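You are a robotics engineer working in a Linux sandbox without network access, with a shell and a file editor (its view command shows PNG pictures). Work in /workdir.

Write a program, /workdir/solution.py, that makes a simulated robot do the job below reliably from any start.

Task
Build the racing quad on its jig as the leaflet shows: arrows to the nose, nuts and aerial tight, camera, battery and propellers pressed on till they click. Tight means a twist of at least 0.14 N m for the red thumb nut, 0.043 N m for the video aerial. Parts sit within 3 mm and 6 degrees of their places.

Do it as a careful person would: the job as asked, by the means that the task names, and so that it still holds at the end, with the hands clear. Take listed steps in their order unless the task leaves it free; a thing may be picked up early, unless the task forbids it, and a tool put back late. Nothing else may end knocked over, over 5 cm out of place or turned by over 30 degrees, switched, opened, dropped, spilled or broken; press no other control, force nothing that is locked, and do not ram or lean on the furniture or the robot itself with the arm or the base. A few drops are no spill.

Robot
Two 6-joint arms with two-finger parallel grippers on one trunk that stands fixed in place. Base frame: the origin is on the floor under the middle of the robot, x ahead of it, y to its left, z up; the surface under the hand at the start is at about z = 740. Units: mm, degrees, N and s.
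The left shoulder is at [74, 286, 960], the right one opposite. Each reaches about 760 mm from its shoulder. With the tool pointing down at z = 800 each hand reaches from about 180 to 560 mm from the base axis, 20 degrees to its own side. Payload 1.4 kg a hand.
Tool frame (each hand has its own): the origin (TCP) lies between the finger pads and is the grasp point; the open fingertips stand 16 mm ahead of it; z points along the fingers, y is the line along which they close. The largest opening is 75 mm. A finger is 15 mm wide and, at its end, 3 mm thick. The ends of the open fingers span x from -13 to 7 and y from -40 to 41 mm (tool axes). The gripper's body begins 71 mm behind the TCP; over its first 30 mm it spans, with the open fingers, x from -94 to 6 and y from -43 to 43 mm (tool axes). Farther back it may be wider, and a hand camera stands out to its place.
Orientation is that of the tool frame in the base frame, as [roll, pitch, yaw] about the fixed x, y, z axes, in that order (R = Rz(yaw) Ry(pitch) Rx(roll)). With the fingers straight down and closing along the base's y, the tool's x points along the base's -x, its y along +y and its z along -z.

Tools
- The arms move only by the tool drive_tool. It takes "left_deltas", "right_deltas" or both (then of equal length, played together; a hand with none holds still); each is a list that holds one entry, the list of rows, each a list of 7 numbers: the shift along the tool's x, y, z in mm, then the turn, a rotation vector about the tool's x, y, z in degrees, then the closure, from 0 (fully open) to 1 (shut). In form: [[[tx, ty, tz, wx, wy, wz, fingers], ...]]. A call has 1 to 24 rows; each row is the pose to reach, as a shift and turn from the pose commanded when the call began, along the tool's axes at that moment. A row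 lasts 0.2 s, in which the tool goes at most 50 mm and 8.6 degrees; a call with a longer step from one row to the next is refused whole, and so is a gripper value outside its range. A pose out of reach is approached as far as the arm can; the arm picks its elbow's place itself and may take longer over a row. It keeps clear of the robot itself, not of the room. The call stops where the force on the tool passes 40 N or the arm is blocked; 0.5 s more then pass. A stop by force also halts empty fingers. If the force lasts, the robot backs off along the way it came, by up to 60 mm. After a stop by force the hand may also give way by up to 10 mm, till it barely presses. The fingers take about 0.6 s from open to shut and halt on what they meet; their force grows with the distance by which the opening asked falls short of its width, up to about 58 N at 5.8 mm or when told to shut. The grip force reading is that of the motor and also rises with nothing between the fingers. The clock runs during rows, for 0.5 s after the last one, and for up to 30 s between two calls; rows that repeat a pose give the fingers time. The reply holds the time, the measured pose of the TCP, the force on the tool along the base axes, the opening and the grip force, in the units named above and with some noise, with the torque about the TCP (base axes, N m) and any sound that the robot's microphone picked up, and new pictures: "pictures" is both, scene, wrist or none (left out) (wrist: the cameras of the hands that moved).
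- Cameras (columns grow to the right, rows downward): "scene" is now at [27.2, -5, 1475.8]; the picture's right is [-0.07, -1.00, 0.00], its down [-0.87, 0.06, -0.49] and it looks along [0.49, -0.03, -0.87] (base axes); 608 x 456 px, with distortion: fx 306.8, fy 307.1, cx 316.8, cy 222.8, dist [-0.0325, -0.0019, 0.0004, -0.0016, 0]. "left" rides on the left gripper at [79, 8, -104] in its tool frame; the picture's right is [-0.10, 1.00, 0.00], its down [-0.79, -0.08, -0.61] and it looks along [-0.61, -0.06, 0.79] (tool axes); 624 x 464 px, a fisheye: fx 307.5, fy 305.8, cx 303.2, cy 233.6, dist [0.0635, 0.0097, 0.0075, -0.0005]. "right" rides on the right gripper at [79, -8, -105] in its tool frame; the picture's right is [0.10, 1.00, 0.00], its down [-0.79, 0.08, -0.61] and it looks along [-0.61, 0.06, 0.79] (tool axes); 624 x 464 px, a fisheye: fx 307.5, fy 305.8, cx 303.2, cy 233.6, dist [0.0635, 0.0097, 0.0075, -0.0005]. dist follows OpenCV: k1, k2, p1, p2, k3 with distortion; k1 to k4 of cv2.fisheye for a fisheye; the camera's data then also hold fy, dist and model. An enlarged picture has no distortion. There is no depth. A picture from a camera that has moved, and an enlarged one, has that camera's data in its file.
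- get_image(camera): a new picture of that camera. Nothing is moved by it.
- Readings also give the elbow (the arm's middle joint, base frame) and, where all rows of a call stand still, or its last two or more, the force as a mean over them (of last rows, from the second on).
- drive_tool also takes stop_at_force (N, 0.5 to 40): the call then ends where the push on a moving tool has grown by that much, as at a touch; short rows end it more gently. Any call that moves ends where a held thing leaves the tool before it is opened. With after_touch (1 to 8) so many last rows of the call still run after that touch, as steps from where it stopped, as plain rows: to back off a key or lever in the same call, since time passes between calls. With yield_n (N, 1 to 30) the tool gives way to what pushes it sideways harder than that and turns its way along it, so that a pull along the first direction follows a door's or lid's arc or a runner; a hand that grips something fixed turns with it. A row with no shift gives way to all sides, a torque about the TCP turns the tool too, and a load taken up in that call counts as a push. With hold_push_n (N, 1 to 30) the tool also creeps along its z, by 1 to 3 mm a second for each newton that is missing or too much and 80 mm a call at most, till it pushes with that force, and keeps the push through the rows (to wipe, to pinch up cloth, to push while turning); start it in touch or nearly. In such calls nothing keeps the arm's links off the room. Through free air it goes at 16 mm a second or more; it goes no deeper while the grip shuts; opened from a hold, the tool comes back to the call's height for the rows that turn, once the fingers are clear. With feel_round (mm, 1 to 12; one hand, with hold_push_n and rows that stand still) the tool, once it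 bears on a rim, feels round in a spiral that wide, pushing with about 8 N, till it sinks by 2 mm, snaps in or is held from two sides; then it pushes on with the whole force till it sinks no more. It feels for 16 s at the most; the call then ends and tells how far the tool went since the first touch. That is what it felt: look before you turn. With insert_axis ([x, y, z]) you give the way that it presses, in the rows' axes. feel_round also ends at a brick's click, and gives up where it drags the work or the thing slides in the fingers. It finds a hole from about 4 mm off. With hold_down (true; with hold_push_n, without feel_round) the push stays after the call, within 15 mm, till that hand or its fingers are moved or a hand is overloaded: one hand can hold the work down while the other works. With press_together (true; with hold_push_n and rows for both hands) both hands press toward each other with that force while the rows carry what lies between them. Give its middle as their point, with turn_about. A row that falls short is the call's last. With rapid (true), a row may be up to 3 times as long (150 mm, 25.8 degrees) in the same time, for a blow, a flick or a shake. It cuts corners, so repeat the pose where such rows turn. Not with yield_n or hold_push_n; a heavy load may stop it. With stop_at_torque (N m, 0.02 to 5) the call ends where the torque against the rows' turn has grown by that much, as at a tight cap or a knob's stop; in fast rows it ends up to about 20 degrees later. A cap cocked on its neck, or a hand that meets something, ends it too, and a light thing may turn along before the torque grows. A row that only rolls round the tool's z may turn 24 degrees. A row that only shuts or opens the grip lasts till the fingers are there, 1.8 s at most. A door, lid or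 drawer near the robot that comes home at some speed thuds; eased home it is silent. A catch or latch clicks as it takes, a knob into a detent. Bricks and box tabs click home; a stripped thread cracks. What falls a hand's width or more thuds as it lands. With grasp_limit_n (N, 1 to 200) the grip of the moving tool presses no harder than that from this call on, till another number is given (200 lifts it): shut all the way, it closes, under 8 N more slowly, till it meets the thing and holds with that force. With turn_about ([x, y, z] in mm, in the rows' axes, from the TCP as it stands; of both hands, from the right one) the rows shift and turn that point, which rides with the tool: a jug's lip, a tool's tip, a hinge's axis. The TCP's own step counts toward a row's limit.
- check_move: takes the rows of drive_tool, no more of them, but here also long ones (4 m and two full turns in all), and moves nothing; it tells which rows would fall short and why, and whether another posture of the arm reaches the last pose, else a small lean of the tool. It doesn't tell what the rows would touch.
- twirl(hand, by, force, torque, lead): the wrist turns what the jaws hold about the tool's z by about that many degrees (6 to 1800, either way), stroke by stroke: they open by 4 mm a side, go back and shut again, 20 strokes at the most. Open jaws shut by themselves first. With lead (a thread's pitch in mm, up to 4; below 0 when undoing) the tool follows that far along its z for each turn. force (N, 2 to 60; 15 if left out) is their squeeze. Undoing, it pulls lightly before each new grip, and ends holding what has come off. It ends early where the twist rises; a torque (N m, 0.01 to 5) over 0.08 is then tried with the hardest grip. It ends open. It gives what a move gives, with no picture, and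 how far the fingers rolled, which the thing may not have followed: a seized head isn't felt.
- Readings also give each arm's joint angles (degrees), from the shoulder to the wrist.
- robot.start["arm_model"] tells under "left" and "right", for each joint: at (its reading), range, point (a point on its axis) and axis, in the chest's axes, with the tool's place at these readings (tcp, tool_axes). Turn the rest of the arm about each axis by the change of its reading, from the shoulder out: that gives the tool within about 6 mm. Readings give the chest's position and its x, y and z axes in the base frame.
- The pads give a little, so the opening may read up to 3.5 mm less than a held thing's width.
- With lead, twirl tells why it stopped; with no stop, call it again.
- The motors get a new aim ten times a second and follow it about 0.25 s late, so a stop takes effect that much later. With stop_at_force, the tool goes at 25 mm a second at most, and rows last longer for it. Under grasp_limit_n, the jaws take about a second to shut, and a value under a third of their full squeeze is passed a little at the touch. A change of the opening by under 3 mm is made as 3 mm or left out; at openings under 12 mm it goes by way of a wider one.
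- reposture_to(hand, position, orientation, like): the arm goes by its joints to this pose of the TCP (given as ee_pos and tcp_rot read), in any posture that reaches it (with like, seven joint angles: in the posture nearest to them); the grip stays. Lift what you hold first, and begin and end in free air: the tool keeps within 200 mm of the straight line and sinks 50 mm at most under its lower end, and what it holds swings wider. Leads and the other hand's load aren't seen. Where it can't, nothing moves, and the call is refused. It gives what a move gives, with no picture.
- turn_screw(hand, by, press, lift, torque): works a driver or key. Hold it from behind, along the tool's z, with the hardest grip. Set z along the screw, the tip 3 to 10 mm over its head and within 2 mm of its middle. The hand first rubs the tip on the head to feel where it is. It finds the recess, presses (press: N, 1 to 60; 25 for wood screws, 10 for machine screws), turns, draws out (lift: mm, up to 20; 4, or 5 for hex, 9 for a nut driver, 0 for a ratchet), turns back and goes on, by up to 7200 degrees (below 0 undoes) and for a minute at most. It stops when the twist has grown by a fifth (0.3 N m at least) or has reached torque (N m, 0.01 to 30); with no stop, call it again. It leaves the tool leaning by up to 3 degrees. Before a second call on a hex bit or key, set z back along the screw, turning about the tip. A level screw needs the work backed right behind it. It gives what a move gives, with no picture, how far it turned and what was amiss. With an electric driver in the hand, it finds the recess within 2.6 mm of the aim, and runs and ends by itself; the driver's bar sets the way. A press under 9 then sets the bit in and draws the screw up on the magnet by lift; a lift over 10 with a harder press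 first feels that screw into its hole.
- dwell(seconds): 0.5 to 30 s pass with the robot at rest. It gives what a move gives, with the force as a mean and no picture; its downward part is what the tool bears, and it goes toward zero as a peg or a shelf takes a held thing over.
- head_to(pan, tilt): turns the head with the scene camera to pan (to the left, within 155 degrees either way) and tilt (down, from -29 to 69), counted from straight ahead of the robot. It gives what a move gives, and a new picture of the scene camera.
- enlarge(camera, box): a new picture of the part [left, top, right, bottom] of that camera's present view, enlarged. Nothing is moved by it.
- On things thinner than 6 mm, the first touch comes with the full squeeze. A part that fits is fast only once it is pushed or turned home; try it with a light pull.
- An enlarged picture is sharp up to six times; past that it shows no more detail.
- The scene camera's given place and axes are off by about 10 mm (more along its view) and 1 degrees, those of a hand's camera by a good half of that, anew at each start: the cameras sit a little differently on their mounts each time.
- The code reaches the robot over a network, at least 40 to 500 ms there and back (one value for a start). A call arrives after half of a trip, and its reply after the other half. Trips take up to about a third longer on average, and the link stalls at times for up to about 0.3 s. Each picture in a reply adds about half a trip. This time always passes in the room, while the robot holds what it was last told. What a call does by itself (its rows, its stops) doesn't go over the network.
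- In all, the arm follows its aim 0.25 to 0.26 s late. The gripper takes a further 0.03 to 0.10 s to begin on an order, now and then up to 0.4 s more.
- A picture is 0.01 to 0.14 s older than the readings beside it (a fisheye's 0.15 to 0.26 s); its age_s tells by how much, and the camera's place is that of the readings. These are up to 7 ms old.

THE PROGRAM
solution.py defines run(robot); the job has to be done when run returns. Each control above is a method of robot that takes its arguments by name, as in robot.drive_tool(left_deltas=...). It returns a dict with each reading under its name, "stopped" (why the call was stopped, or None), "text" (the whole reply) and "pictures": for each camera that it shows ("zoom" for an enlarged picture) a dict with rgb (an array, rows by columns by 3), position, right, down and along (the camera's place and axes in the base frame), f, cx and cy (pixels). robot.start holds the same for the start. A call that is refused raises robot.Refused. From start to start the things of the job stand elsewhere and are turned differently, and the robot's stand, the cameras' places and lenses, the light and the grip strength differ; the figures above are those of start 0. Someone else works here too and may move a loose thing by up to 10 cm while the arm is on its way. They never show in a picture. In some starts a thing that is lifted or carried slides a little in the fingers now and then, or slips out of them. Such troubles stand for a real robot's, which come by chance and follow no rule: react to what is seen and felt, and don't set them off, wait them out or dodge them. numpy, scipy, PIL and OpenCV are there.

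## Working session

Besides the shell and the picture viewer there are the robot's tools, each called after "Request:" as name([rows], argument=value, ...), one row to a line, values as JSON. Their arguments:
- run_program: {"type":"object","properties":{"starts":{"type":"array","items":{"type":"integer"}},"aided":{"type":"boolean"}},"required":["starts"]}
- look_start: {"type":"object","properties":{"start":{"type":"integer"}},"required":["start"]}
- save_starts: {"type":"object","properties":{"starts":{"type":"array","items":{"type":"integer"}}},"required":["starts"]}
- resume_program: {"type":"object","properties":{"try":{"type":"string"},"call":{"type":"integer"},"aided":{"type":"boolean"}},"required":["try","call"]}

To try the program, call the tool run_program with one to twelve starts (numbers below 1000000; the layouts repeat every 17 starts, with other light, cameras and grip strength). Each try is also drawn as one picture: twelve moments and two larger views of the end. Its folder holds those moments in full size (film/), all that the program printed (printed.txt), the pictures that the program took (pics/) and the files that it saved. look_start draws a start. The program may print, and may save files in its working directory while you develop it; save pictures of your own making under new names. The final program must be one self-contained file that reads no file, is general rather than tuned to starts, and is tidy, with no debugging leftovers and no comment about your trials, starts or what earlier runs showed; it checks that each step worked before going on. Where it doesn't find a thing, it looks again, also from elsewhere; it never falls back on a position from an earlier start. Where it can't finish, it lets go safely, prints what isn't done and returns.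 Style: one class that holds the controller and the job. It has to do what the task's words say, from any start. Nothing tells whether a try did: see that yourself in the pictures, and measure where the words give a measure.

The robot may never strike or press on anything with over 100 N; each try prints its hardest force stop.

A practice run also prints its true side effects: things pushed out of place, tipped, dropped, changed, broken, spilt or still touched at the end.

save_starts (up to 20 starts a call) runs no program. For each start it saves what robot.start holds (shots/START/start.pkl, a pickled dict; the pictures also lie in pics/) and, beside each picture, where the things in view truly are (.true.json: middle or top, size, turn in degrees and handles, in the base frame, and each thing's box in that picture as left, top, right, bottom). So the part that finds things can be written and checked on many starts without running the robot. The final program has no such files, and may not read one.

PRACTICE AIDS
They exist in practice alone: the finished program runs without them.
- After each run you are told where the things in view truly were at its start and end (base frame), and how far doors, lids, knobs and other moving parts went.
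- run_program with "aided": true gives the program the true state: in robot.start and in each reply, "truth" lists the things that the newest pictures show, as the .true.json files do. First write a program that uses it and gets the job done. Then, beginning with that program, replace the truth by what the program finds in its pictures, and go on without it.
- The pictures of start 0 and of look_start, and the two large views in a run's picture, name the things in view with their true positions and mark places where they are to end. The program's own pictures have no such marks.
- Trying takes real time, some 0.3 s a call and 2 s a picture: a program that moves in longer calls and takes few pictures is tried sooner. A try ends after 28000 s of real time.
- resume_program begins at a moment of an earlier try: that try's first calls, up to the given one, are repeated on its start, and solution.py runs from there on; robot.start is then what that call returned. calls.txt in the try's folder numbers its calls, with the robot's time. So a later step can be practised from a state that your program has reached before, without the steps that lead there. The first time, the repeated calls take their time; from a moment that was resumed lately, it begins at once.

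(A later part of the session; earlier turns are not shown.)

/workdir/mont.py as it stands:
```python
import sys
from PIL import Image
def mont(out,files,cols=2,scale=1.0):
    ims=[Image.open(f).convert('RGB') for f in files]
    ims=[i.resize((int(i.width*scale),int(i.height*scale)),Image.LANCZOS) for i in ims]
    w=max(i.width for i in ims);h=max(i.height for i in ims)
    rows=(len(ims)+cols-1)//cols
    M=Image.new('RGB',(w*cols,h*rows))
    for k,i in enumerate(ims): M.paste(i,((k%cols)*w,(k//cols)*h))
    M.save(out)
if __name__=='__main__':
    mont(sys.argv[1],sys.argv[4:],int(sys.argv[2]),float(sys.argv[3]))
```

```bash
cd /workdir && cat src/g_planning.py
```

```text
# ---------------------------------------------------------------- room for the hand

CELL, FAR = 1.25, 75.0
PEDESTAL_X, PEDESTAL_Z = 170.0, 895.0


def map_space(scene, walls):
    """For each millimetre of height, a map of how far it is to the nearest thing that stands so high."""
    things = [thing for thing in scene if thing.name != "leaflet"]
    corners = [carry(thing.T, thing.form.corners)[:, :2] for thing in things]
    origin = np.vstack(corners).min(0) - FAR
    tops = np.zeros(((np.vstack(corners).max(0) + FAR - origin) / CELL).astype(int), np.float32)
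    for thing, outline in zip(things, corners):
        low, high = ((np.array([outline.min(0), outline.max(0)]) - origin) / CELL).astype(int)
        cells = np.mgrid[low[0]:high[0] + 2, low[1]:high[1] + 2].reshape(2, -1)
        eye = thing.T[:3, 3] + 20000 * UP
        rays = unit(np.c_[origin + CELL * cells.T, np.full(cells.shape[1], TABLE_Z)] - eye)
        depth = cast(thing.form, carry(inverse(thing.T), eye), rays @ thing.T[:3, :3])[0]
        tops[tuple(cells)] = np.maximum(tops[tuple(cells)], eye[2] + rays[:, 2] * depth - TABLE_Z)
    gaps = np.empty((int(tops.max()) + 2, *tops.shape), np.uint8)
    for level, layer in enumerate(gaps):
        layer[:] = np.minimum(cv2.distanceTransform((tops <= level).view(np.uint8), cv2.DIST_L2, 3), FAR / CELL) * CELL * 3
    return Record(origin=origin, gaps=gaps, walls=walls)


def room(space, points, radii):
    """Two least gaps of a set of balls: the level one to the things, and half that to the walls and the robot's pedestal."""
    level = np.floor(points[..., 2] - radii - TABLE_Z - 0.2).astype(int)
    cells = np.clip((points[..., :2] - space.origin) / CELL + 0.5, 0, np.array(space.gaps.shape[1:]) - 1).astype(int)
    gap = np.where(level < 0, 0, space.gaps[level.clip(0, len(space.gaps) - 1), cells[..., 0], cells[..., 1]] / 3 - CELL / 2)
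    clear = np.maximum(points[..., 0] - PEDESTAL_X, points[..., 2] - PEDESTAL_Z)
    for middle, normal, half_width in space.walls:
        clear = np.minimum(clear, np.maximum((middle - points) @ normal, np.abs((middle - points) @ unit(np.cross(UP, normal))) - half_width))
    return np.array([(gap - radii).min(-1), (clear - radii - 3).min(-1) / 2])


def hand_balls():
    """The hand as balls (x, y, z, radius, share of the opening that is added to y)."""
    balls = []
    for z in (*np.arange(16, -10, -2.5), *np.arange(-12, -57, -5.5)):
        _, back, inner, thickness, _ = [np.interp(-z, -FINGER[:, 0], column) for column in FINGER.T]
        radius = max(0.0, -9 - z) * 0.09
        for x in np.linspace(back - 1, 7, int((8 - back) / (2.5 + radius)) + 1):
            balls += [(x, y * side, z, radius, side / 2) for y in (inner + radius, thickness) for side in (1, -1)]
    balls += [(x, y, z, 8, 0) for x in np.linspace(-91, 3, 10) for y in np.linspace(-40, 40, 9) for z in (-72,)]
    balls += [(x, y, -98, 8, 0) for x in (-91, -44, 3) for y in (-40, 0, 40)]
    balls += [(-44, 0, -115, 38, 0), (-44, 0, -160, 46, 0), (10, 0, -130, 22, 0), (48, 0, -122, 22, 0), (83, 0, -109, 23, 0)]
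    return np.array(balls).T


HAND_BALLS = hand_balls()


def hand_room(space, tools, openings):
    """The room around the hand at each of these poses."""
    x, y, z, radii, share = HAND_BALLS
    y = y + share * np.reshape(openings, (-1, 1))
    local = np.stack(np.broadcast_arrays(x, y, z), -1)
    return room(space, local @ tools[:, :3, :3].transpose(0, 2, 1) + tools[:, None, :3, 3], radii)


def arm_room(space, side, postures):
    return room(space, links_of(side, postures)[1], np.array([55, 50, 48, 38]))


def joint_room(postures):
    return np.minimum(postures - LOWEST, HIGHEST - postures).min(-1)


# ---------------------------------------------------------------- grasps
# A grasp is a pose of the tool in the part's frame.  Only the firm ones are used to seat a part.

PAD = np.array([(x, 0, z) for z in np.arange(16, -1, -0.5) for x in np.arange(6, -6.3 - 0.83 * (16 - z), -0.5)])
PITCHES = (0, 12, -12, 22, -22, 32, -32, 40, -40, 46, -46)
REGRASP_COST = 14.0


def grasps_at(point, yaws, width, floor, handicap=0.0):
    """Grasps from above whose pads meet at a point of the part, with the fingertips at the height floor.
    At yaw 0 they close along the part's y."""
    grasps = []
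    for pitch in PITCHES:
        R = DOWN @ turn("y", -pitch)
        pad = PAD @ R.T
        lift = floor - pad[:, 2].min()
        middle = pad[np.abs(pad[:, 2] + lift - point[2]) < 0.6, 0].mean()
        grasps += [Record(T=flat(*point[:2], 0, yaw + half) @ pose((-middle, 0, lift), R), width=width, cost=handicap, firm=True, rough=False)
                   for yaw in yaws for half in (0, 180)]
    return grasps


def grasps_round(point, axis, width, depth):
    """Grasps from all sides that close along one of the part's axes, with the point that deep between the pads."""
    onto = {"x": turn("z", 90), "y": np.eye(3), "z": turn("x", 90)}[axis]
    angles = [quarter + angle for quarter in (0, 90, 180, 270) for angle in (0, 15, 30, 39, 43, 47, 51, 60, 75)]
    return [Record(T=pose(point, onto @ turn("YZ", (angle, half))) @ pose((0, 0, depth - 16)), width=width, cost=1.0, firm=False,
                   rough=False) for angle in angles for half in (0, 180)]


def grasps_on_side(height, radius):
    """Grasps on a round part that lies on its side, that far along its axis."""
    grasps = grasps_at((0, 0, 0), [0], 2 * radius, max(1.2 - radius, -6), 1)
    for grasp in grasps:
        grasp.T, grasp.firm = pose((0, 0, height), turn("y", 90)) @ grasp.T, False
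    return grasps


def make_grasps():
    plate = grasps_at((0, 0, 29), (45, 135), 46.1, 21)
    for i in (-1, 1):
        plate += grasps_at((STACK * i, 0, 29), [0], 33.5, 21, 1) + grasps_at((0, STACK * i, 29), [90], 33.5, 21, 1)
    arm = grasps_at((MOTOR, 0, 14), range(0, 180, 15), 25, 9, 16)
    for x, handicap in (14, 1.5), (26, 0.3), (38, 0), (52, 1.5):
        arm += grasps_at((x, 0, 3.8), [0], 14, 1.3, handicap)
    board = grasps_at((0, 0, 7), (45, 135), 50.2, 2.5) + grasps_at((0, 0, 3.6), (0, 90), 36.4, 1.5, 5)
    propeller = grasps_at((0, 0, 6), (0,), 14, 2) + grasps_at((0, 0, 6), (-15, 15), 14, 2, 1) + grasps_at((0, 0, 6), (-28, 28), 14, 2, 3)
    camera = grasps_at((0, 0, 20.5), [0], 19.2, 15.5) + grasps_round((4.3, 0, 19.5), "x", 27.8, 3.5)
    camera += grasps_round((0, 0, 13), "y", 19.2, 3.5) + grasps_round((0, 0, 13.15), "z", 26.3, 3.5)
    return {"bottom plate": plate, "green arm": arm, "purple arm": arm,
            "red board": board, "blue board": board, "yellow board": board, "camera": camera,
            "sleeve": grasps_at((0, 0, 34), [0], 12, 26) + grasps_on_side(31, 6),
            "top plate": grasps_at((0, 0, 5.5), [0], 38, 1),
            "nut": grasps_at((0, 0, 10), [0], 19.4, 5.5) + grasps_on_side(4.5, 9.7) + grasps_on_side(10, 9.7),
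            "aerial": grasps_at((0, 0, 59), [0], 17.8, 52) + grasps_on_side(58, 8.9),
            "green propeller": propeller, "purple propeller": propeller,
            "battery": grasps_at((0, 0, 18), [0], 31, 11.5) + grasps_at((0, 0, 18), [90], 59.8, 11.5, 1)}


def pinches_on(part):
    """Rough grasps from many sides, on any piece of a part as it lies.  The part may turn in them."""
    turns = part.T[:3, :3].T @ np.array([turn("z", yaw) @ DOWN @ turn("yx", (-pitch, lean)) for yaw in range(0, 360, 15)
                                         for pitch in (0, 15, -15, 30, -30, 42) for lean in (0, 10, -10, 19, -19, 27, -27)])
    grasps = []
    for piece, middle in zip(part.form.solids, part.form.middles):
        rates = np.array([1, -1])[:, None, None] * (turns[:, :, 1] @ piece.faces[:, :3].T)
        ends = -(piece.faces @ (*middle, 1)) / np.maximum(rates, 1e-6)
        square = np.take_along_axis(rates, ends.argmin(2)[..., None], 2).min((0, 2))
        for R, (ahead, behind), squareness in zip(turns, ends.min(2).T, square):
            if squareness > 0.83 and 4 < ahead + behind < 60 and np.ptp(piece.corners @ part.T[2, :3]) > 4.5:
                grasps += [Record(T=pose(middle, R) @ pose((0, (ahead - behind) / 2, depth - 16)), width=ahead + behind, firm=False,
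                                  rough=True, cost=20 - depth + 50 * (1 - squareness) + norm(middle - part.form.middle) / 10)
                           for depth in (0.5, 3, 6)]
    return grasps


def alike_poses(name, T):
    """The poses in which a part is the same as in T."""
    return np.array([T @ flat(0, 0, 0, yaw) for yaw in range(0, 360, KINDS[name].period or 15)])


def rate_grasps(space, arm, tools, widths, lift):
    """The cost of having the hand at each pose and up to lift above it, and how wide it had best open there.
    At width 0 the fingers stay shut."""
    costs, openings = np.full(len(tools), np.inf), widths + 0.0
    above = raised(tools, lift)
    above[:, :2, 3] += 7 * unit((tools[:, :3, 3] - shoulder_of(arm.side))[:, :2])
    postures = posture_for(arm, np.array([tools, above]))
    spare = joint_room(postures).min(0)
    able = np.nonzero((spare > 2) & (arm_room(space, arm.side, postures).min((0, 1)) > 0) & (tools[:, 2, 2] < -0.5)
                      & (np.abs(tools[:, 2, 1]) * np.sign(widths) < 0.5))[0]
    able = able[hand_room(space, tools[able], widths[able]).min(0) > -0.7]
    if len(able):
        tried = np.minimum(widths[able] + np.array([[16], [12], [9], [6.5]]) * np.sign(widths[able]), 75)
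        gaps = np.array([hand_room(space, tools[able], opening).min(0) for opening in tried])
        openings[able] = tried[gaps.argmax(0), np.arange(len(able))]
        gap, reach = gaps.max(0), norm((tools[able, :3, 3] - shoulder_of(arm.side))[:, :2])
        costs[able] = np.where(gap > 0.9, 0.8 * np.maximum(5 - gap, 0) ** 2, np.inf) + 7 * (1 + tools[able, 2, 2])
        costs[able] += np.maximum(14 - spare[able], 0) ** 2 / 30 + np.maximum(reach - 480, 0) ** 2 / 2000
        sight = np.linspace((0, 0, 12), arm.mount[:3, 3], 21)[4:] @ tools[able, :3, :3].transpose(0, 2, 1) + tools[able, None, :3, 3]
        costs[able] += 6 * (room(space, sight, 1.5)[0] < 0)
    return costs, openings


def rate_site(space, arms, grasps, poses, lift=65, turning=False):
    """For each arm and grasp, the best of the alike poses of a part, its cost and the opening there.
    For turning, the hand has to be free to make a clockwise stroke from that pose."""
    tools = (poses[:, None] @ np.array([grasp.T for grasp in grasps])).reshape(-1, 4, 4)
    widths = np.tile([grasp.width for grasp in grasps], len(poses))
    rated = np.array([rate_grasps(space, arm, tools, widths, lift) for arm in arms])
    costs, openings = rated.reshape(len(arms), 2, len(poses), -1).transpose(1, 2, 0, 3)
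    strokes = np.zeros_like(costs)
    if turning:
        steps = np.arange(3, 11)
        runs = np.maximum.accumulate([np.roll(costs, k, 0) for k in range(11)])[steps] + 50 / steps[:, None, None, None] - 5
        costs, strokes = runs.min(0), steps[runs.argmin(0)] * 360 / len(poses)
    best = costs.argmin(0)
    openings, strokes = (np.take_along_axis(values, best[None], 0)[0] for values in (openings, strokes))
    return Record(costs=costs.min(0), poses=poses[best], openings=openings, strokes=strokes)


def footprint(form, T):
    """Some points of a shape's plan, just over its lowest point."""
    points = carry(T, form.edges[::len(form.edges) // 50, :3])
    return points * (1, 1, 0) + (carry(T, form.corners)[:, 2].min() + 1) * UP


def on_table(table, point, margin):
    return cv2.pointPolygonTest(table[:, :2].astype(np.float32), tuple(point[:2]), True) > margin


def free_spots(space, table, form):
    """Two spots of the bare table, with room for the shape, that both hands reach."""
    grid = np.mgrid[table[:, 0].min():table[:, 0].max():15, table[:, 1].min():table[:, 1].max():15].reshape(2, -1).T
    grid = np.array([(*p, TABLE_Z) for p in grid if on_table(table, p, 25 + form.radius / 2)])
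    ring = np.array([0.7 * form.radius * turn("z", yaw)[0] for yaw in range(0, 360, 30)] + [(0, 0, 0)]) + UP
    gaps = room(space, grid[:, None, None] + ring[:, None], 0).min(0)
    reach = np.max([norm((grid - shoulder_of(side))[:, :2]) for side in SIDES], 0)
    merit = gaps.clip(0, 50).mean(1) + gaps.min(1).clip(0, 30) - 0.3 * np.maximum(reach - 480, 0) - 0.6 * np.maximum(290 - grid[:, 0], 0)
    first = grid[merit.argmax()]
    return first, grid[(merit - 200 * (norm(grid - first) < 110)).argmax()]


def free_places(space, table, name, form, attitudes):
    """Poses in which a part can be laid down on the bare table."""
    places = [flat(*spot, yaw) @ resting(form, attitude) for spot in free_spots(space, table, form) for attitude in attitudes
              for yaw in np.arange(0, 360 if any(attitude) else KINDS[name].period or 1, 22.5)]
    return [T for T in places if room(space, footprint(form, T), 0).min() > 9]


def first_move(arms, grasps, start, goal, stops=()):
    """The first of the cheapest moves that take a part from one rated site to another, by way of stops."""
    handicaps = np.array([grasp.cost for grasp in grasps])
    finish = goal.costs + [0 if grasp.firm else np.inf for grasp in grasps]
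    onward = finish[None]
    for _ in range(4 if stops else 0):
        holding = onward.min(0) + handicaps
        onward = np.array([finish] + [stop.costs + REGRASP_COST + (stop.costs + holding).min() for stop in stops])
    costs = start.costs + handicaps + onward
    site, *choice = np.unravel_index(costs.argmin(), costs.shape)
    end, choice = [goal, *stops][site], tuple(choice)
    hardship = (start.costs + handicaps).min() if np.isfinite(costs.min()) else np.inf
    return Record(cost=costs.min(), hardship=hardship, final=end is goal, arm=arms[choice[0]], grasp=grasps[choice[1]],
                  start=start.poses[choice], goal=end.poses[choice], opening=start.openings[choice], release=end.openings[choice],
                  stroke=end.strokes[choice])


def touches_on(part):
    """Poses of the shut hand whose fingertips bear on a part's top, over its centre."""
    spot = carry(part.T, part.form.centre)
    eye = spot + 20000 * UP
    rays = unit(spot + 3 * np.c_[CORNERS, np.zeros(4)] - eye)
    spot[2] = eye[2] + (rays[:, 2] * trace([part], eye, rays)[0]).max()
    return np.array([pose(spot, turn("z", yaw) @ DOWN @ turn("yx", (-pitch, lean))) @ pose((-6 * np.sign(pitch), 0, -16))
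                     for yaw in range(0, 360, 15) for pitch in (0, 20, -20, 35, -35, 45) for lean in (0, 15, -15, 30, -30, 42, -42)])


def best_drag(space, others, table, arms, grasps, part):
    """The best way to drag a part, under shut fingertips, to where it is easily grasped.
    They bear on it behind its centre, so that it doesn't tip."""
    touches, foot = touches_on(part), footprint(part.form, part.T)
    fitness = [rate_grasps(space, arm, raised(touches, 3.5), np.zeros(len(touches)), 65)[0] for arm in arms]
    handicaps = np.array([grasp.cost if grasp.firm else REGRASP_COST for grasp in grasps])
    best = Record(cost=np.inf)
    for bearing in range(0, 360, 20) if foot[0, 2] < TABLE_Z + 4 else ():
        shifts = np.arange(0, 141, 7)[:, None] * turn("z", bearing)[:, 0]
        gaps = room(others, foot + shifts[:, None], 0)
        crowding = np.cumsum(np.maximum(np.minimum(gaps[:, :1], 3) - gaps, 0).sum(0))
        for k in (6, 10, 15, 20):
            place = shifted(part.T, shifts[k])
            cost = crowding[k] + k / 4 + np.maximum(15 - gaps[:, k].min(), 0)
            if cost > min(best.cost, 40) or not on_table(table, carry(place, part.form.middle), 20 + part.form.radius / 2):
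                continue
            cost += (rate_site(others, arms, grasps, alike_poses(part.name, place)).costs + handicaps).min()
            for arm, order in zip(arms, np.argsort(fitness)):
                tools = shifted(touches[order[:30]], -shifts[1] / 2)
                costs = np.max([rate_grasps(others if j else space, arm, shifted(tools, shifts[j] + 3.5 * UP), np.zeros(30), 55)[0]
                                for j in (0, k // 3, 2 * k // 3, k)], 0)
                if cost + costs.min() < best.cost:
                    best = Record(cost=cost + costs.min(), arm=arm, part=part, grasp=None, tool=tools[costs.argmin()], shift=shifts[k])
    best.hardship = best.cost + 6
    return best


def best_release(space, table, arm, part, T, grasp):
    """The best way to let a part, now turned as in T, down on the bare table: as low and as nearly upright as the grasp allows."""
    righting = unit(np.cross(T[:3, 2], UP)) * tilt_of(T)
    turns = [flat(0, 0, 0, yaw) @ pose_of(np.r_[0, 0, 0, share * righting]) @ pose(rotation=T[:3, :3]) @ pose(-part.form.middle)
             for share in (1, 0.85, 0.7, 0.5, 0.3, 0) for yaw in range(0, 360, 30)]
    falls = np.repeat([0, 3, 8, 16, 30], len(turns))
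    lows = np.array([raised(R, fall - carry(R, part.form.corners)[:, 2].min()) for fall, R in zip(falls, turns * 5)])
    best = Record(cost=np.inf)
    for spot in free_spots(space, table, part.form):
        goals = shifted(lows, spot)
        costs, openings = rate_grasps(space, arm, goals @ grasp.T, np.full(len(goals), grasp.width), 50)
        costs += [tilt_of(goal) / 4 + max(0, 8 - room(space, footprint(part.form, goal), 0).min()) for goal in goals] + falls / 2
        if costs.min() < best.cost:
            best = Record(cost=costs.min(), final=False, arm=arm, part=part, grasp=grasp, goal=goals[costs.argmin()],
                          release=openings[costs.argmin()])
    return best


def best_pinch(space, others, table, arms, part):
    """The best way to take a part that lies awkwardly by any piece of it, and to let it down elsewhere."""
    grasps, best = pinches_on(part), Record(cost=np.inf, hardship=np.inf)
    if grasps:
        start = rate_site(space, arms, grasps, part.T[None])
        costs = start.costs + [grasp.cost for grasp in grasps]
        for choice in zip(*np.unravel_index(np.argsort(costs, None)[:min(12, np.isfinite(costs).sum())], costs.shape)):
            move = best_release(others, table, arms[choice[0]], part, part.T, grasps[choice[1]])
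            if move.cost + costs[choice] < best.cost:
                best = move
                best.cost, best.hardship = move.cost + costs[choice], costs[choice] + 6
                best.start, best.opening = part.T, start.openings[choice]
    return best


def vantage(space, arms, point, roll):
    """The arm and the pose of its hand that give a good view of a point, or None."""
    options = [(30.0, None, None)]
    for arm in arms:
        out = point - shoulder_of(arm.side)
        turns = [turn("z", np.degrees(np.arctan2(out[1], out[0])) + roll) @ DOWN @ turn("y", pitch) for pitch in (20, 10, 0, -12, -25)]
        tools = np.array([pose(point - distance * (R @ arm.mount[:3, 2]), R) for R in turns for distance in (130, 170)])
        costs = rate_grasps(space, arm, tools, np.full(len(tools), 60.0), 10)[0] + 0.3 * np.arange(len(tools)) + 3 * arm.parked
        options.append((costs.min(), arm, tools[costs.argmin()]))
    return min(options, key=lambda option: option[0])[1:]


# ---------------------------------------------------------------- ways through the air

def park_posture(side):
    return np.array([10 * SIDES[side], -20, 90, 75, 0, 0.0])


def line(a, b, stride):
    """Poses from a to b, b included, no farther apart than stride mm or a fifth as many degrees."""
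    change = step_of(inverse(a) @ b)
    count = int(max(norm(change[:3]), 5.5 * norm(change[3:])) / stride) + 1
    return [a @ pose_of(change * (k + 1) / count) for k in range(count)]


def within_reach(arm, T):
    """The pose, drawn towards the shoulder as far as the joints need."""
    inward = unit((shoulder_of(arm.side) - T[:3, 3]) * (1, 1, 0))
    drawn = np.array([shifted(T, pull * inward) for pull in range(0, 120, 3)])
    return drawn[np.minimum(joint_room(posture_for(arm, drawn)), 2).argmax()]


def way_between(space, arm, start, goal, opening, load):
    """Postures that lead from one pose of the hand to another, as low as is safe, or None.
    The load is given as points in the tool frame."""
    def least_room(postures):
        tools = true_tool(arm, links_of(arm.side, postures)[0], arm.errors)
        gaps = [hand_room(space, tools, opening), arm_room(space, arm.side, postures) + 4]
        if len(load):
            gaps.append(room(space, load @ tools[:, :3, :3].transpose(0, 2, 1) + tools[:, None, :3, 3], 8) + 8)
        return np.min(gaps, 0), tools[:, :3, 3]

    low, best = min(start[2, 3], goal[2, 3]), (-3, None)
    for height, pull in sorted(((h, p) for h in range(0, 200, 15) for p in (0, 0.1, 0.2, 0.35, 0.6)), key=lambda c: c[0] + 200 * c[1]):
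        ends = [within_reach(arm, raised(T, max(0, low + height - T[2, 3]))) for T in (start, goal)]
        a, b = posture_for(arm, np.array(ends))
        share = np.linspace(0, 1, 2 + int(np.abs(b - a).max() / 2))[:, None]
        middle = a + (b - a) * share
        middle[:, 1:4] += (park_posture(arm.side) - middle)[:, 1:4] * pull * np.sin(np.pi * share) ** 0.7
        way = np.vstack([posture_for(arm, np.array(line(start, ends[0], 15))), middle,
                         posture_for(arm, np.array(line(ends[1], goal, 15)))])
        gaps, places = least_room(way)
        wanted = [gaps[:, [k]] - 2 + np.outer((1 / 12, 0), norm(places - places[k])) for k in (0, -1)]
        margin = (gaps - np.minimum(np.min(wanted, 0), 9)).min()
        if margin >= 0:
            return way
        best = max(best, (margin, way), key=lambda option: option[0])
    return best[1]
```

```bash
cd /workdir && awk '/SURVEY 1164/{f=1} f{print; n++} n>22{exit}' runs/033_start24/log.txt | cut -c1-150; cat src/c_parts.py | sed -n 60,126p
```

```text
SURVEY 1164 gone []
FOUND 1164  n 21 0s
MOVE 50 done 12 call 1164
 pick nut right cost 19.6 stop w 19.4 at [11.  0. 10.] pitch 22 -11 open 31.4 35.4 stroke 0.0 from [285. -10. 750.] to [ 271. -123.  746.]
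  1165 drive r n16  [289.9   7.1 830.3] F [ 1. -1.  0.] o 30.9 g 0.0  
  1166 drive r n10  [289.7   6.7 807.2] F [-1. -0.  1.] o 30.9 g 0.1  
   miss [1.9 0.  0.4] [ 0.  -0.3 -0.4] r358
  1167 LOOK f508 0.9s tip [-0.5 -0.   0.5  0.1  0.  -0.2] ji77 puar66 sl87 bopl26 puar60 nu51 grar69 yebo41 topl81
  1168 drive r n15  [283.1   4.3 765.6] F [ 0.  1. -0.] o 30.9 g 0.1  
   miss [ 0.3 -0.7 -0.4] [ 0.  -0.3 -0.2] r353
  1169 LOOK f886 0.4s tip [ 0.5 -0.5 -0.1  0.  -0.   0.1] ji71 nu18 grar75
TROUBLE the fingers did not get round the nut
  1170 drive r n6  [281.3   3.5 808.1] F [ 0.  0. -0.] o 30.9 g 0.1  
  1171 drive r n16  [ 296.3 -339.6 1126.8] F [-1. -0. -2.] o 30.9 g 0.1  
SURVEY 1181 gone []
FOUND 1181  n 21 0s
MOVE 51 done 12 call 1181
 pick nut left cost 19.6 stop w 19.4 at [11. -0.  9.] pitch -12 21 open 35.4 35.4 stroke 0.0 from [279. -11. 750.] to [ 271. -123.  746.]
  1182 drive l n19  [280.1 -16.1 824.3] F [-0.  1.  0.] o 35.0 g 0.0  
  1183 drive l n10  [279.8 -18.3 801.1] F [ 1. -1.  0.] o 35.0 g 0.1  
   miss [0.8 2.1 0.6] [-0.4 -0.1 -0.1] r385
  1184 LOOK f642 0.4s tip [-0.9 -0.9 -0.1  0.1 -0.2  0. ] ji98 puar60 nu33 grar18
TROUBLE the nut lies another way round
        slab(rounded(h, h, 3), z0, z1, colour),
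        box(-10.6, 10.6, -10.2, 10.2, z1, top, colour, 0.5),
        *[disc(STACK * i, STACK * j, 3.55, 0, 12, BLACK, 0.3) for i, j in CORNERS],
        box(-17.2, -12.3, -6, 6, z1, 6.8, WHITE, 0.3), box(12.3, 17.2, -6, 6, z1, 6.8, BLACK, 0.3),
        *arrow(-8.6, 0, 8.7, 0, 2.3, 6.3, top, ink)],
        [(STACK * i, STACK * j, 1.9, 0, 12) for i, j in CORNERS])


def top_plate_shape():
    return shape([
        slab(rounded(63, 19, 8), 0, 2, BLACK),
        *[box(-22, 22, *sorted((16 * i, 19 * i)), 2, 11, ORANGE, 0.5) for i in (-1, 1)],
        *[box(*sorted((30.5 * i, 33.5 * i)), -9, 9, 2, 7, ORANGE, 0.5) for i in (-1, 1)]],
        [(STUD * i, 0, 3, 0, 2) for i in (-1, 1)])


def sleeve_shape():
    return shape([disc(0, 0, 6, 0, 42, SILVER, 0.5)], [(0, 0, 2.7, 0, 42)])


def nut_shape():
    return shape([disc(0, 0, 6, 0, 3.9, RED), disc(0, 0, 9.85, 3.9, 14, RED, 0.1)], [(0, 0, 2.8, 0, 14)])


def aerial_shape():
    z0, z1 = 11.5, 50.7
    return shape([disc(0, 0, 6, 0, z0, BRASS, 0.5), disc(0, 0, 2.7, z0, z1, BLACK),
                  lathed(0, 0, [(8.9, z1), (8.9, 66.6), (7.1, 68.6)], TEAL)])


def camera_shape():
    lens = moved(disc(0, 0, 5.9, 9.6, 18.2, BLACK, 0.5), pose((0, 0, 18.1), turn("y", 90)))
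    return shape([box(-9.6, 9.6, -9.6, 9.6, 0, 26.3, WHITE, 1.2), lens])


def battery_shape():
    l, w, z = 29.9, 15.5, 26
    return shape([box(-l, l, -w, w, 0, z, SLATE, 1.8), box(1.5 - l, l - 1.5, -10.9, -6.4, z - 0.3, z + 0.05, WHITE)])


def propeller_shape(colour, twist):
    stations = [(6, 3.2, 2.6), (14.9, 5.9, 2.9), (25.5, 6.9, 2.6),
                (39.4, 5.6, 1.6), (51.1, 1.3, 0.3)]
    blade = faceted([(x, w * i, 4.7 + h * i * twist + k) for x, w, h in stations for i in (-1, 1) for k in (-0.2, 0.2)], colour)
    return shape([disc(0, 0, 7, 0, 10, colour, 0.4), blade, moved(blade, flat(0, 0, 0, 180))], [(0, 0, 2.5, 0, 10)])


def tray_shape():
    return shape([box(-70, 70, -75, 75, 0, 4, WOOD, 0.5), *[box(x - 3.4, x + 3.4, -70, 70, 4, 14, WOOD, 0.5) for x in (-46.6, 46.6)]])


def rack_shape():
    return shape([box(-75, 75, -16, 16, 0, 6, WOOD, 0.5)])


def leaflet_shape():
    return shape([moved(box(0, 3, -205, 205, 0, 285, WHITE), pose(rotation=turn("y", LEAFLET_LEAN)))])


def make_forms():
    return {"jig": jig_shape(), "bottom plate": bottom_plate_shape(), "top plate": top_plate_shape(),
            "green arm": arm_shape(GREEN), "purple arm": arm_shape(PURPLE),
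            "red board": board_shape(RED, WHITE), "blue board": board_shape(BLUE, WHITE),
            "yellow board": board_shape(YELLOW, BLACK), "sleeve": sleeve_shape(), "nut": nut_shape(),
            "aerial": aerial_shape(), "camera": camera_shape(), "battery": battery_shape(),
            "green propeller": propeller_shape(GREEN, 1), "purple propeller": propeller_shape(PURPLE, -1),
            "tray": tray_shape(), "rack": rack_shape(), "leaflet": leaflet_shape()}
```

```bash
cd /workdir && sed -n 60,311p src/f_finding.py
```

```text
def table_patch(view, table):
    """A mask of the table's bare top."""
    difference = view.tones - table
    mask = trimmed((norm(difference[..., 1:]) < 0.13) & (difference[..., 0] > -0.65), 3)
    _, patches, stats, _ = cv2.connectedComponentsWithStats(mask)
    return patches == 1 + stats[1:, cv2.CC_STAT_AREA].argmax()


def outline_of(mask):
    hull = cv2.convexHull(cv2.findNonZero(mask.astype(np.uint8)))
    return cv2.approxPolyDP(hull, 2.0, True)[:, 0].astype(float)


def find_leaflet(view, patch, form):
    """The leaflet stands where the table's far rim runs straight across."""
    columns = np.nonzero(patch.any(0))[0][::4]
    rim = on_plane(view, np.c_[columns, patch.argmax(0)[columns]], TABLE_Z)
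    level_with = np.abs(rim[:, :1] - rim[:, 0]) < 6
    T = pose(np.median(rim[level_with[level_with.sum(1).argmax()]], 0))
    leaflet = body("leaflet", form, T, lying(T))
    fit([view], [leaflet], [], 30)
    return leaflet


def long_edges(outline):
    """The long edges of an outline on the table, each as its middle and its outward normal."""
    for a, b in zip(outline, np.roll(outline, -1, 0)):
        normal = unit(np.cross(b - a, UP))
        if norm(b - a) > 300:
            yield (a + b) / 2, normal * np.sign(normal @ (a - outline.mean(0)))


def inside(view, points):
    """A mask of the hull of some points in the picture."""
    uv = pixels(view, points[carry(inverse(view.T), points)[:, 2] > 20]).round().astype(np.int32)
    return cv2.fillConvexPoly(np.zeros_like(view.labels), cv2.convexHull(uv), 1) if len(uv) else np.zeros_like(view.labels)


def stitch(pictures):
    """One picture from enlargements of the same view."""
    f = max(p["f"] for p in pictures)
    starts = np.array([-np.array([p["cx"], p["cy"]]) / p["f"] for p in pictures])
    ends = starts + [(np.array(p["rgb"].shape[1::-1]) - 1) / p["f"] for p in pictures]
    width, height = ((ends.max(0) - starts.min(0)) * f).astype(int)
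    rgb = np.zeros((height, width, 3), np.uint8)
    for p, start in zip(pictures, starts):
        warp = np.c_[np.eye(2) * f / p["f"], (start - starts.min(0)) * f]
        cv2.warpAffine(p["rgb"], warp, (width, height), rgb, cv2.INTER_LINEAR, cv2.BORDER_TRANSPARENT)
    return dict(pictures[0], rgb=rgb, f=f, cx=-starts[:, 0].min() * f, cy=-starts[:, 1].min() * f)


def silhouette(view, form, T, count):
    """Some pixels that the shape would cover, and their colour labels."""
    corners = pixels(view, carry(T, form.corners))
    low, high = corners.min(0), corners.max(0)
    stride = max(1.0, np.sqrt(cv2.contourArea(cv2.convexHull(corners.astype(np.float32))) / count))
    uv = np.stack(np.meshgrid(*[np.arange(a + stride / 2, b, stride) for a, b in zip(low, high)]), -1).reshape(-1, 2)
    depth, colour, _ = cast(form, carry(inverse(T), view.T[:3, 3]), sight_lines(view, uv) @ T[:3, :3])
    return uv[np.isfinite(depth)], nearest_colour(tone(colour[np.isfinite(depth)]))


def agreement(view, uv, expected):
    """From -1 to 1: how well the picture shows the expected labels at these pixels."""
    column, row = np.moveaxis(np.clip(uv + 0.5, 0, view.size - 1).astype(int), -1, 0)
    return CREDIT[expected, view.labels[row, column]].mean(-1)


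def take_pixels(view, thing):
    """Marks the pixels that a found thing explains."""
    for piece in thing.form.solids:
        own = view.labels == nearest_colour(tone(piece.colour)) if thing.name in WOODEN else True
        view.labels[(cv2.dilate(inside(view, carry(thing.T, piece.corners)), np.ones((3, 3))) > 0) & own] = TAKEN


def take_explained(view, scene):
    """Marks just those pixels whose colours the scene explains, for a part may lie on top of it."""
    grid = np.stack(np.meshgrid(*[np.arange(1, size, 3) for size in view.size]), -1)
    rows = [trace(scene, view.T[:3, 3], sight_lines(view, uv.reshape(-1, 2)))[1] for uv in np.array_split(grid, 8)]
    expected = nearest_colour(tone(np.vstack(rows))).reshape(grid.shape[:2])
    for label in range(1, TAKEN):
        explained = cv2.dilate(np.isin(expected, PALE if label in PALE else label).astype(np.uint8), np.ones((3, 3)))
        view.labels[(view.labels == label) & (cv2.resize(explained, view.size) > 0)] += TAKEN


def blobs(view, colour, form):
    """The boxes of the patches of a colour that are large enough to be a piece of the shape."""
    _, _, stats, centres = cv2.connectedComponentsWithStats(trimmed(view.on_table & (view.labels == nearest_colour(tone(colour))), 3))
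    scales = view.f / norm(on_plane(view, centres, TABLE_Z) - view.T[:3, 3])
    large = [k for k in 1 + np.argsort(-stats[1:, 4]) if stats[k, 4] > 0.05 * (form.radius * scales[k]) ** 2]
    return [(stats[k, :2], stats[k, :2] + stats[k, 2:4], scales[k]) for k in large[:8]]


def resting(form, attitude):
    """The shape's pose when it rests in an attitude at height 0, with its middle over the origin."""
    R = turn("xy", attitude)
    return pose((*-(R @ form.middle)[:2], -(form.corners @ R[2]).min()), R)


def guesses(view, form, kind, attitude):
    """Rough poses at which the shape's colours agree with the picture's, each with the height it stands on."""
    rest, found = resting(form, attitude), []
    level = carry(rest, form.middle)[2]
    for low, high, scale in blobs(view, kind.colour, form):
        margin = 0.3 * form.radius * scale
        stride = max(1.5 * scale, np.sqrt(np.prod(high - low + 2 * margin) / 900))
        spots = np.stack(np.meshgrid(*[np.arange(a - margin, b + margin, stride) for a, b in zip(low, high)]), -1).reshape(-1, 2)
        middle = on_plane(view, (low + high) / 2, TABLE_Z + level) - level * UP
        for yaw in np.arange(0, 360 if attitude[0] % 180 else kind.period or 1, 10 if form.radius > 40 else 15):
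            uv, expected = silhouette(view, form, flat(*middle, yaw) @ rest, 120)
            merit = agreement(view, uv + (spots - (low + high) / 2)[:, None], expected)
            found.append((merit.max(), spots[merit.argmax()], yaw))
    distinct = []
    for merit, spot, yaw in sorted(found, key=lambda guess: -guess[0]):
        alike = [abs(wrap(yaw - turned)) for other, turned in distinct if norm(spot - other) < form.radius * scale]
        if merit > 0.1 and len(alike) < 3 and min(alike, default=180) > 25:
            distinct.append((spot, yaw))
    return [(flat(*on_plane(view, spot, TABLE_Z + level + height) - level * UP, yaw) @ rest, height)
            for spot, yaw in distinct[:6] for height in kind.heights]


def facing(direction):
    """Some axes whose z points in this direction."""
    x = unit(np.cross((0.6, 0.8, 0.031), direction))
    return np.array([x, np.cross(direction, x), direction]).T


def tumbled_guesses(view, form, chief, low, high, distance):
    """Poses at this distance, in attitudes all round, that agree best with the picture; their chief colour lies about in a box."""
    eye, axes, found = view.T[:3, 3], facing(sight_lines(view, (low + high) / 2)), []
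    margin = 0.2 * form.radius * view.f / distance
    stride = np.sqrt(np.prod(high - low + 2 * margin) / 350)
    spots = np.stack(np.meshgrid(*[np.arange(a - margin, b + margin, stride) for a, b in zip(low, high)]), -1).reshape(-1, 2)
    grid = np.c_[form.radius * np.mgrid[-1:1:36j, -1:1:36j].reshape(2, -1).T, np.full(36 * 36, distance)]
    spins = axes @ turn("z", np.arange(0, 360, 12)[:, None])
    for k, z in enumerate(np.linspace(1, -1, 120)):
        own = facing(np.r_[np.sqrt(1 - z * z) * np.array([np.cos(2.4 * k), np.sin(2.4 * k)]), z])
        depth, colour, _ = cast(form, form.middle - distance * own[:, 2], unit(grid) @ own.T)
        hits = np.nonzero(np.isfinite(depth))[0]
        some = np.random.default_rng(k).permutation(hits)[:60]
        expected = nearest_colour(tone(colour[some]))
        uv = pixels(view, eye + grid[some] @ spins.transpose(0, 2, 1))
        anchors = np.average(uv, 1, 0.01 + (expected == nearest_colour(tone(chief))))
        merits = (agreement(view, (uv - anchors[:, None])[:, None] + spots[:, None], expected) - 0.3) * len(hits)
        for spin in np.argsort(-merits.max(1))[:4]:
            middle = spots[merits[spin].argmax()] - anchors[spin] + (low + high) / 2
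            T = pose(eye + distance * sight_lines(view, middle), spins[spin] @ own.T) @ pose(-form.middle)
            found.append((merits[spin].max() * (1 + 0.08 * T[2, 2]), T))
    return found


def backed(view, form, T, scene, share):
    """The pose, moved along the line of sight till the shape meets the scene, bar a share of it that may be hidden."""
    eye = view.T[:3, 3]
    points = carry(T, form.edges[::1 + len(form.edges) // 300, :3]) - eye
    scale = np.quantile(trace(scene, eye, unit(points))[0] / norm(points), share)
    scale = min(scale, (TABLE_Z - eye[2]) / points[:, 2].min())
    return shifted(T, (scale - 1) * (carry(T, form.middle) - eye))


def fallen_poses(view, form, kind, scene):
    """Rough poses of a part that may lie anyhow, on anything."""
    found, poses = [], []
    for low, high, _ in blobs(view, kind.colour, form)[:3]:
        depths = trace(scene, view.T[:3, 3], sight_lines(view, low + (high - low) * np.mgrid[0:1:9j, 0:1:9j].reshape(2, -1).T))[0]
        near, far = np.quantile(depths, (0.1, 0.7)) - 0.3 * form.radius
        for distance in np.linspace(far, near, 1 + (far > 1.15 * near)):
            found += [(merit, T) for merit, T in tumbled_guesses(view, form, kind.colour, low, high, distance) if merit > 0]
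    marks = np.array([form.middle + form.radius * axis for axis in (UP, -UP, (1, 0, 0) * np.sign([kind.period]))])
    for _, T in sorted(found, key=lambda guess: -guess[0]):
        if len(poses) < 24 and all(norm(carry(T, marks) - carry(other, marks)).max() > 0.4 * form.radius for other in poses):
            poses.append(T)
    return [backed(view, form, T, scene, share) for T in poses for share in (0.02, 0.3)]


def heights_under(thing, scene):
    """How high above the table the other things are, under the points of a thing's foot."""
    foot = carry(thing.T, thing.form.edges[:, :3])
    foot = foot[foot[:, 2] < foot[:, 2].min() + 1.2]
    eye = foot.mean(0) + 20000 * UP
    rays = unit(foot - eye)
    return eye[2] + rays[:, 2] * trace([other for other in scene if other is not thing], eye, rays)[0] - TABLE_Z


def rate(view, thing):
    return thing.score + agreement(view, *silhouette(view, thing.form, thing.T, 600))


def lying(T):
    """The spread of a pose that is free to slide and turn on a level surface."""
    return level_spread(T, 20, 0.2, 0.2, 20)


def leaning_poses(view, thing):
    """Poses that look much like the thing's, but with one side raised."""
    middle = carry(thing.prior, thing.form.middle)
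    for lean in (0, 0), (10, 0), (-10, 0), (0, 7), (0, -7):
        raised_middle = on_plane(view, pixels(view, middle), middle[2] + thing.form.radius / 12)
        yield pose(raised_middle, thing.prior[:3, :3] @ turn("xy", lean)) @ pose(-thing.form.middle)


def find(view, name, form, scene, hints, fallen):
    """The likeliest thing of this kind in the picture, or None; if it may have fallen, it is sought in all attitudes."""
    def rated(T, spread, handicap):
        thing = body(name, form, T, spread)
        thing.leaning = handicap > 0.05
        fit([view], [thing], scene, reach_for(view, thing, 3 + form.radius / 10), 200)
        thing.merit = thing.score + agreement(view, *silhouette(view, form, thing.T, 600)) - handicap
        return thing

    found = [rated(T, lying(T), 0) for kind, T in hints
             if kind == name and all(norm(T[:3, 3] - other.T[:3, 3]) > 5 for other in scene if other.name == name)]
    for attitude in [(0, 0)] + KINDS[name].attitudes:
        for T, height in guesses(view, form, KINDS[name], attitude):
            under = heights_under(body(name, form, T), [b for b in scene if b.name in WOODEN])
            if abs(under.max() - height) < 3 or (height == 0 and np.median(under) < 1):
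                found.append(rated(T, lying(T), 0.02 * any(attitude)))
    best = max(found, key=lambda thing: thing.merit, default=None)
    if best and best.score < 0.7 and name not in WOODEN:
        leaning = [rated(T, level_spread(T, 20, 4, 6, 20), 8 / form.radius) for T in leaning_poses(view, best)]
        best = max([best] + leaning, key=lambda thing: thing.merit)
    if fallen and not (best and best.merit > 1.6):
        found = [rated(T, level_spread(T, 20, 6, 15, 20), 0.1) for T in fallen_poses(view, form, KINDS[name], scene)]
        found = [rated(thing.T, thing.spread, 0.1) for thing in sorted(found, key=lambda thing: -thing.merit)[:8]]
        best = max(found + [best] * bool(best), key=lambda thing: thing.merit, default=None)
    return best if best and best.merit > 0.75 and best.score > 0.3 else None


def best_twin(view, thing, scene):
    """Of the poses in which the thing looks much the same, takes the one whose edges show best; tells if that is a new one."""
    if thing.name not in TWINS:
        return False
    middle = pose(thing.form.middle)
    twins = [seek(view, body(thing.name, thing.form, thing.T @ middle @ pose(rotation=turn("xz", angles)) @ inverse(middle)),
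                  [other for other in scene if other is not thing], level_spread(thing.T, 2, 0.3, 0.3, 2), 2)
             for angles in [(0, 0)] + TWINS[thing.name]]
    best = max(twins, key=lambda twin: twin.score + 0.02 * (twin is twins[0]))
    if best is not twins[0]:
        settle(thing, best.T, thing.spread)
    return best is not twins[0]


def take_stock(view, forms, scene, kinds, hints, fallen=False):
    """Adds to the scene what the picture shows of these kinds and the scene lacks."""
    for name in kinds:
        while sum(thing.name == name for thing in scene) < KINDS[name].count:
            thing = find(view, name, forms[name], scene, hints, fallen)
            if thing is None:
                break
            scene.append(thing)
            take_pixels(view, thing)
```

```bash
cd /workdir && sed -n 1,59p src/f_finding.py; python mont.py v/a.png 3 0.7 runs/033_start24/ov1167.jpg runs/033_start24/ov1169.jpg runs/033_start24/ov1184.jpg
```

```text
# ---------------------------------------------------------------- finding things by their colours

PALETTE = np.array([TABLE_BLUE, WOOD, GREY, BLACK, ORANGE, RED, BLUE, YELLOW, GREEN, PURPLE, TEAL, WHITE, SLATE], float)
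SHADES = tone([PALETTE, np.vstack([0.9 * PALETTE[0], 0.6 * PALETTE[1:]])]).reshape(-1, 3) * (0.55, 1, 1)
TABLE, TAKEN, PALE = 0, len(PALETTE), [2, 11, 12]

# What it counts to see one label (column) where another (row) is expected.  TAKEN is added to the labels that known things explain.
CREDIT = np.hstack([np.eye(TAKEN), 0.1 + 0.35 * np.eye(TAKEN)])
CREDIT[:, TABLE] = -1
CREDIT[np.ix_(PALE, PALE)] = 0.4 + 0.6 * np.eye(3)
CREDIT[PALE, TABLE] = -0.5
CREDIT[1, 3:5] = 0.4  # the plates may cover the wood

# Each kind's number, its chief colour, the turn after which it looks the same, the heights it may
# stand on, and the attitudes (roll, pitch) in which it may rest besides upright.
ON_ITS_SIDES, UPSIDE_DOWN = [(90, 0), (-90, 0)], [(180, 0)]
KINDS = {name: Record(count=count, colour=colour, period=period, heights=heights, attitudes=attitudes)
         for name, count, colour, period, heights, attitudes in [
    ("jig", 1, WOOD, 360, [0], []), ("tray", 1, WOOD, 180, [0], []), ("rack", 1, WOOD, 180, [0], []),
    ("top plate", 1, BLACK, 180, [0, 14], []), ("bottom plate", 1, BLACK, 360, [0, 14], []),
    ("green arm", 2, GREEN, 360, [0], []), ("purple arm", 2, PURPLE, 360, [0], []),
    ("red board", 1, RED, 360, [0], []), ("blue board", 1, BLUE, 360, [0], []), ("yellow board", 1, YELLOW, 360, [0], []),
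    ("green propeller", 2, GREEN, 180, [0], []), ("purple propeller", 2, PURPLE, 180, [0], []),
    ("battery", 1, WHITE, 360, [0], []), ("aerial", 1, TEAL, 0, [0, 6], [(86.7, 0)]),
    ("nut", 2, RED, 0, [0], [(90, 0), (180, 0), (57, 0)]),
    ("camera", 1, WHITE, 360, [0], ON_ITS_SIDES + UPSIDE_DOWN + [(0, -90)]), ("sleeve", 2, WHITE, 0, [0, 6], [(90, 0)])]}
WOODEN = ("jig", "tray", "rack")

# The turns about x and z after which a thing looks nearly the same.
TWINS = {"jig": [(0, 180)], "camera": [(180, 0)], "nut": [(180, 0)],
         **{f"{colour} board": [(0, 90), (0, 180), (0, 270)] for colour in ("red", "blue", "yellow")}}


def nearest_colour(tones):
    nearness = (tones * (0.55, 1, 1)).astype(np.float32) @ SHADES.T.astype(np.float32) - dot(SHADES, SHADES).astype(np.float32) / 2
    return (nearness.argmax(-1) % len(PALETTE)).astype(np.uint8)


def table_tone(view):
    """The table's tone, taken from the bluest of the brighter pixels."""
    tones = view.tones[::4, ::4].reshape(-1, 3)
    tones = tones[tones[:, 0] > np.percentile(tones[:, 0], 60)]
    blueness = -tones[:, 1] - tones[:, 2]
    return np.median(tones[blueness > np.percentile(blueness, 90)], 0)


def label_colours(view, table, outline):
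    """Names each pixel's colour.  The dull colours count only within the table's outline."""
    tones = view.tones - table + tone(TABLE_BLUE)
    view.labels = np.vstack([nearest_colour(rows) for rows in np.array_split(tones, 16)])
    rim = np.linspace(outline, np.roll(outline, 1, 0), 40).reshape(-1, 3)
    view.on_table = cv2.erode(inside(view, rim), np.ones((9, 9))) > 0
    view.on_table |= ~np.isin(view.labels, nearest_colour(tone([WHITE, GREY, BLACK, WOOD])))


def trimmed(mask, width):
    return cv2.morphologyEx(mask.astype(np.uint8), cv2.MORPH_OPEN, np.ones((width, width)))
```

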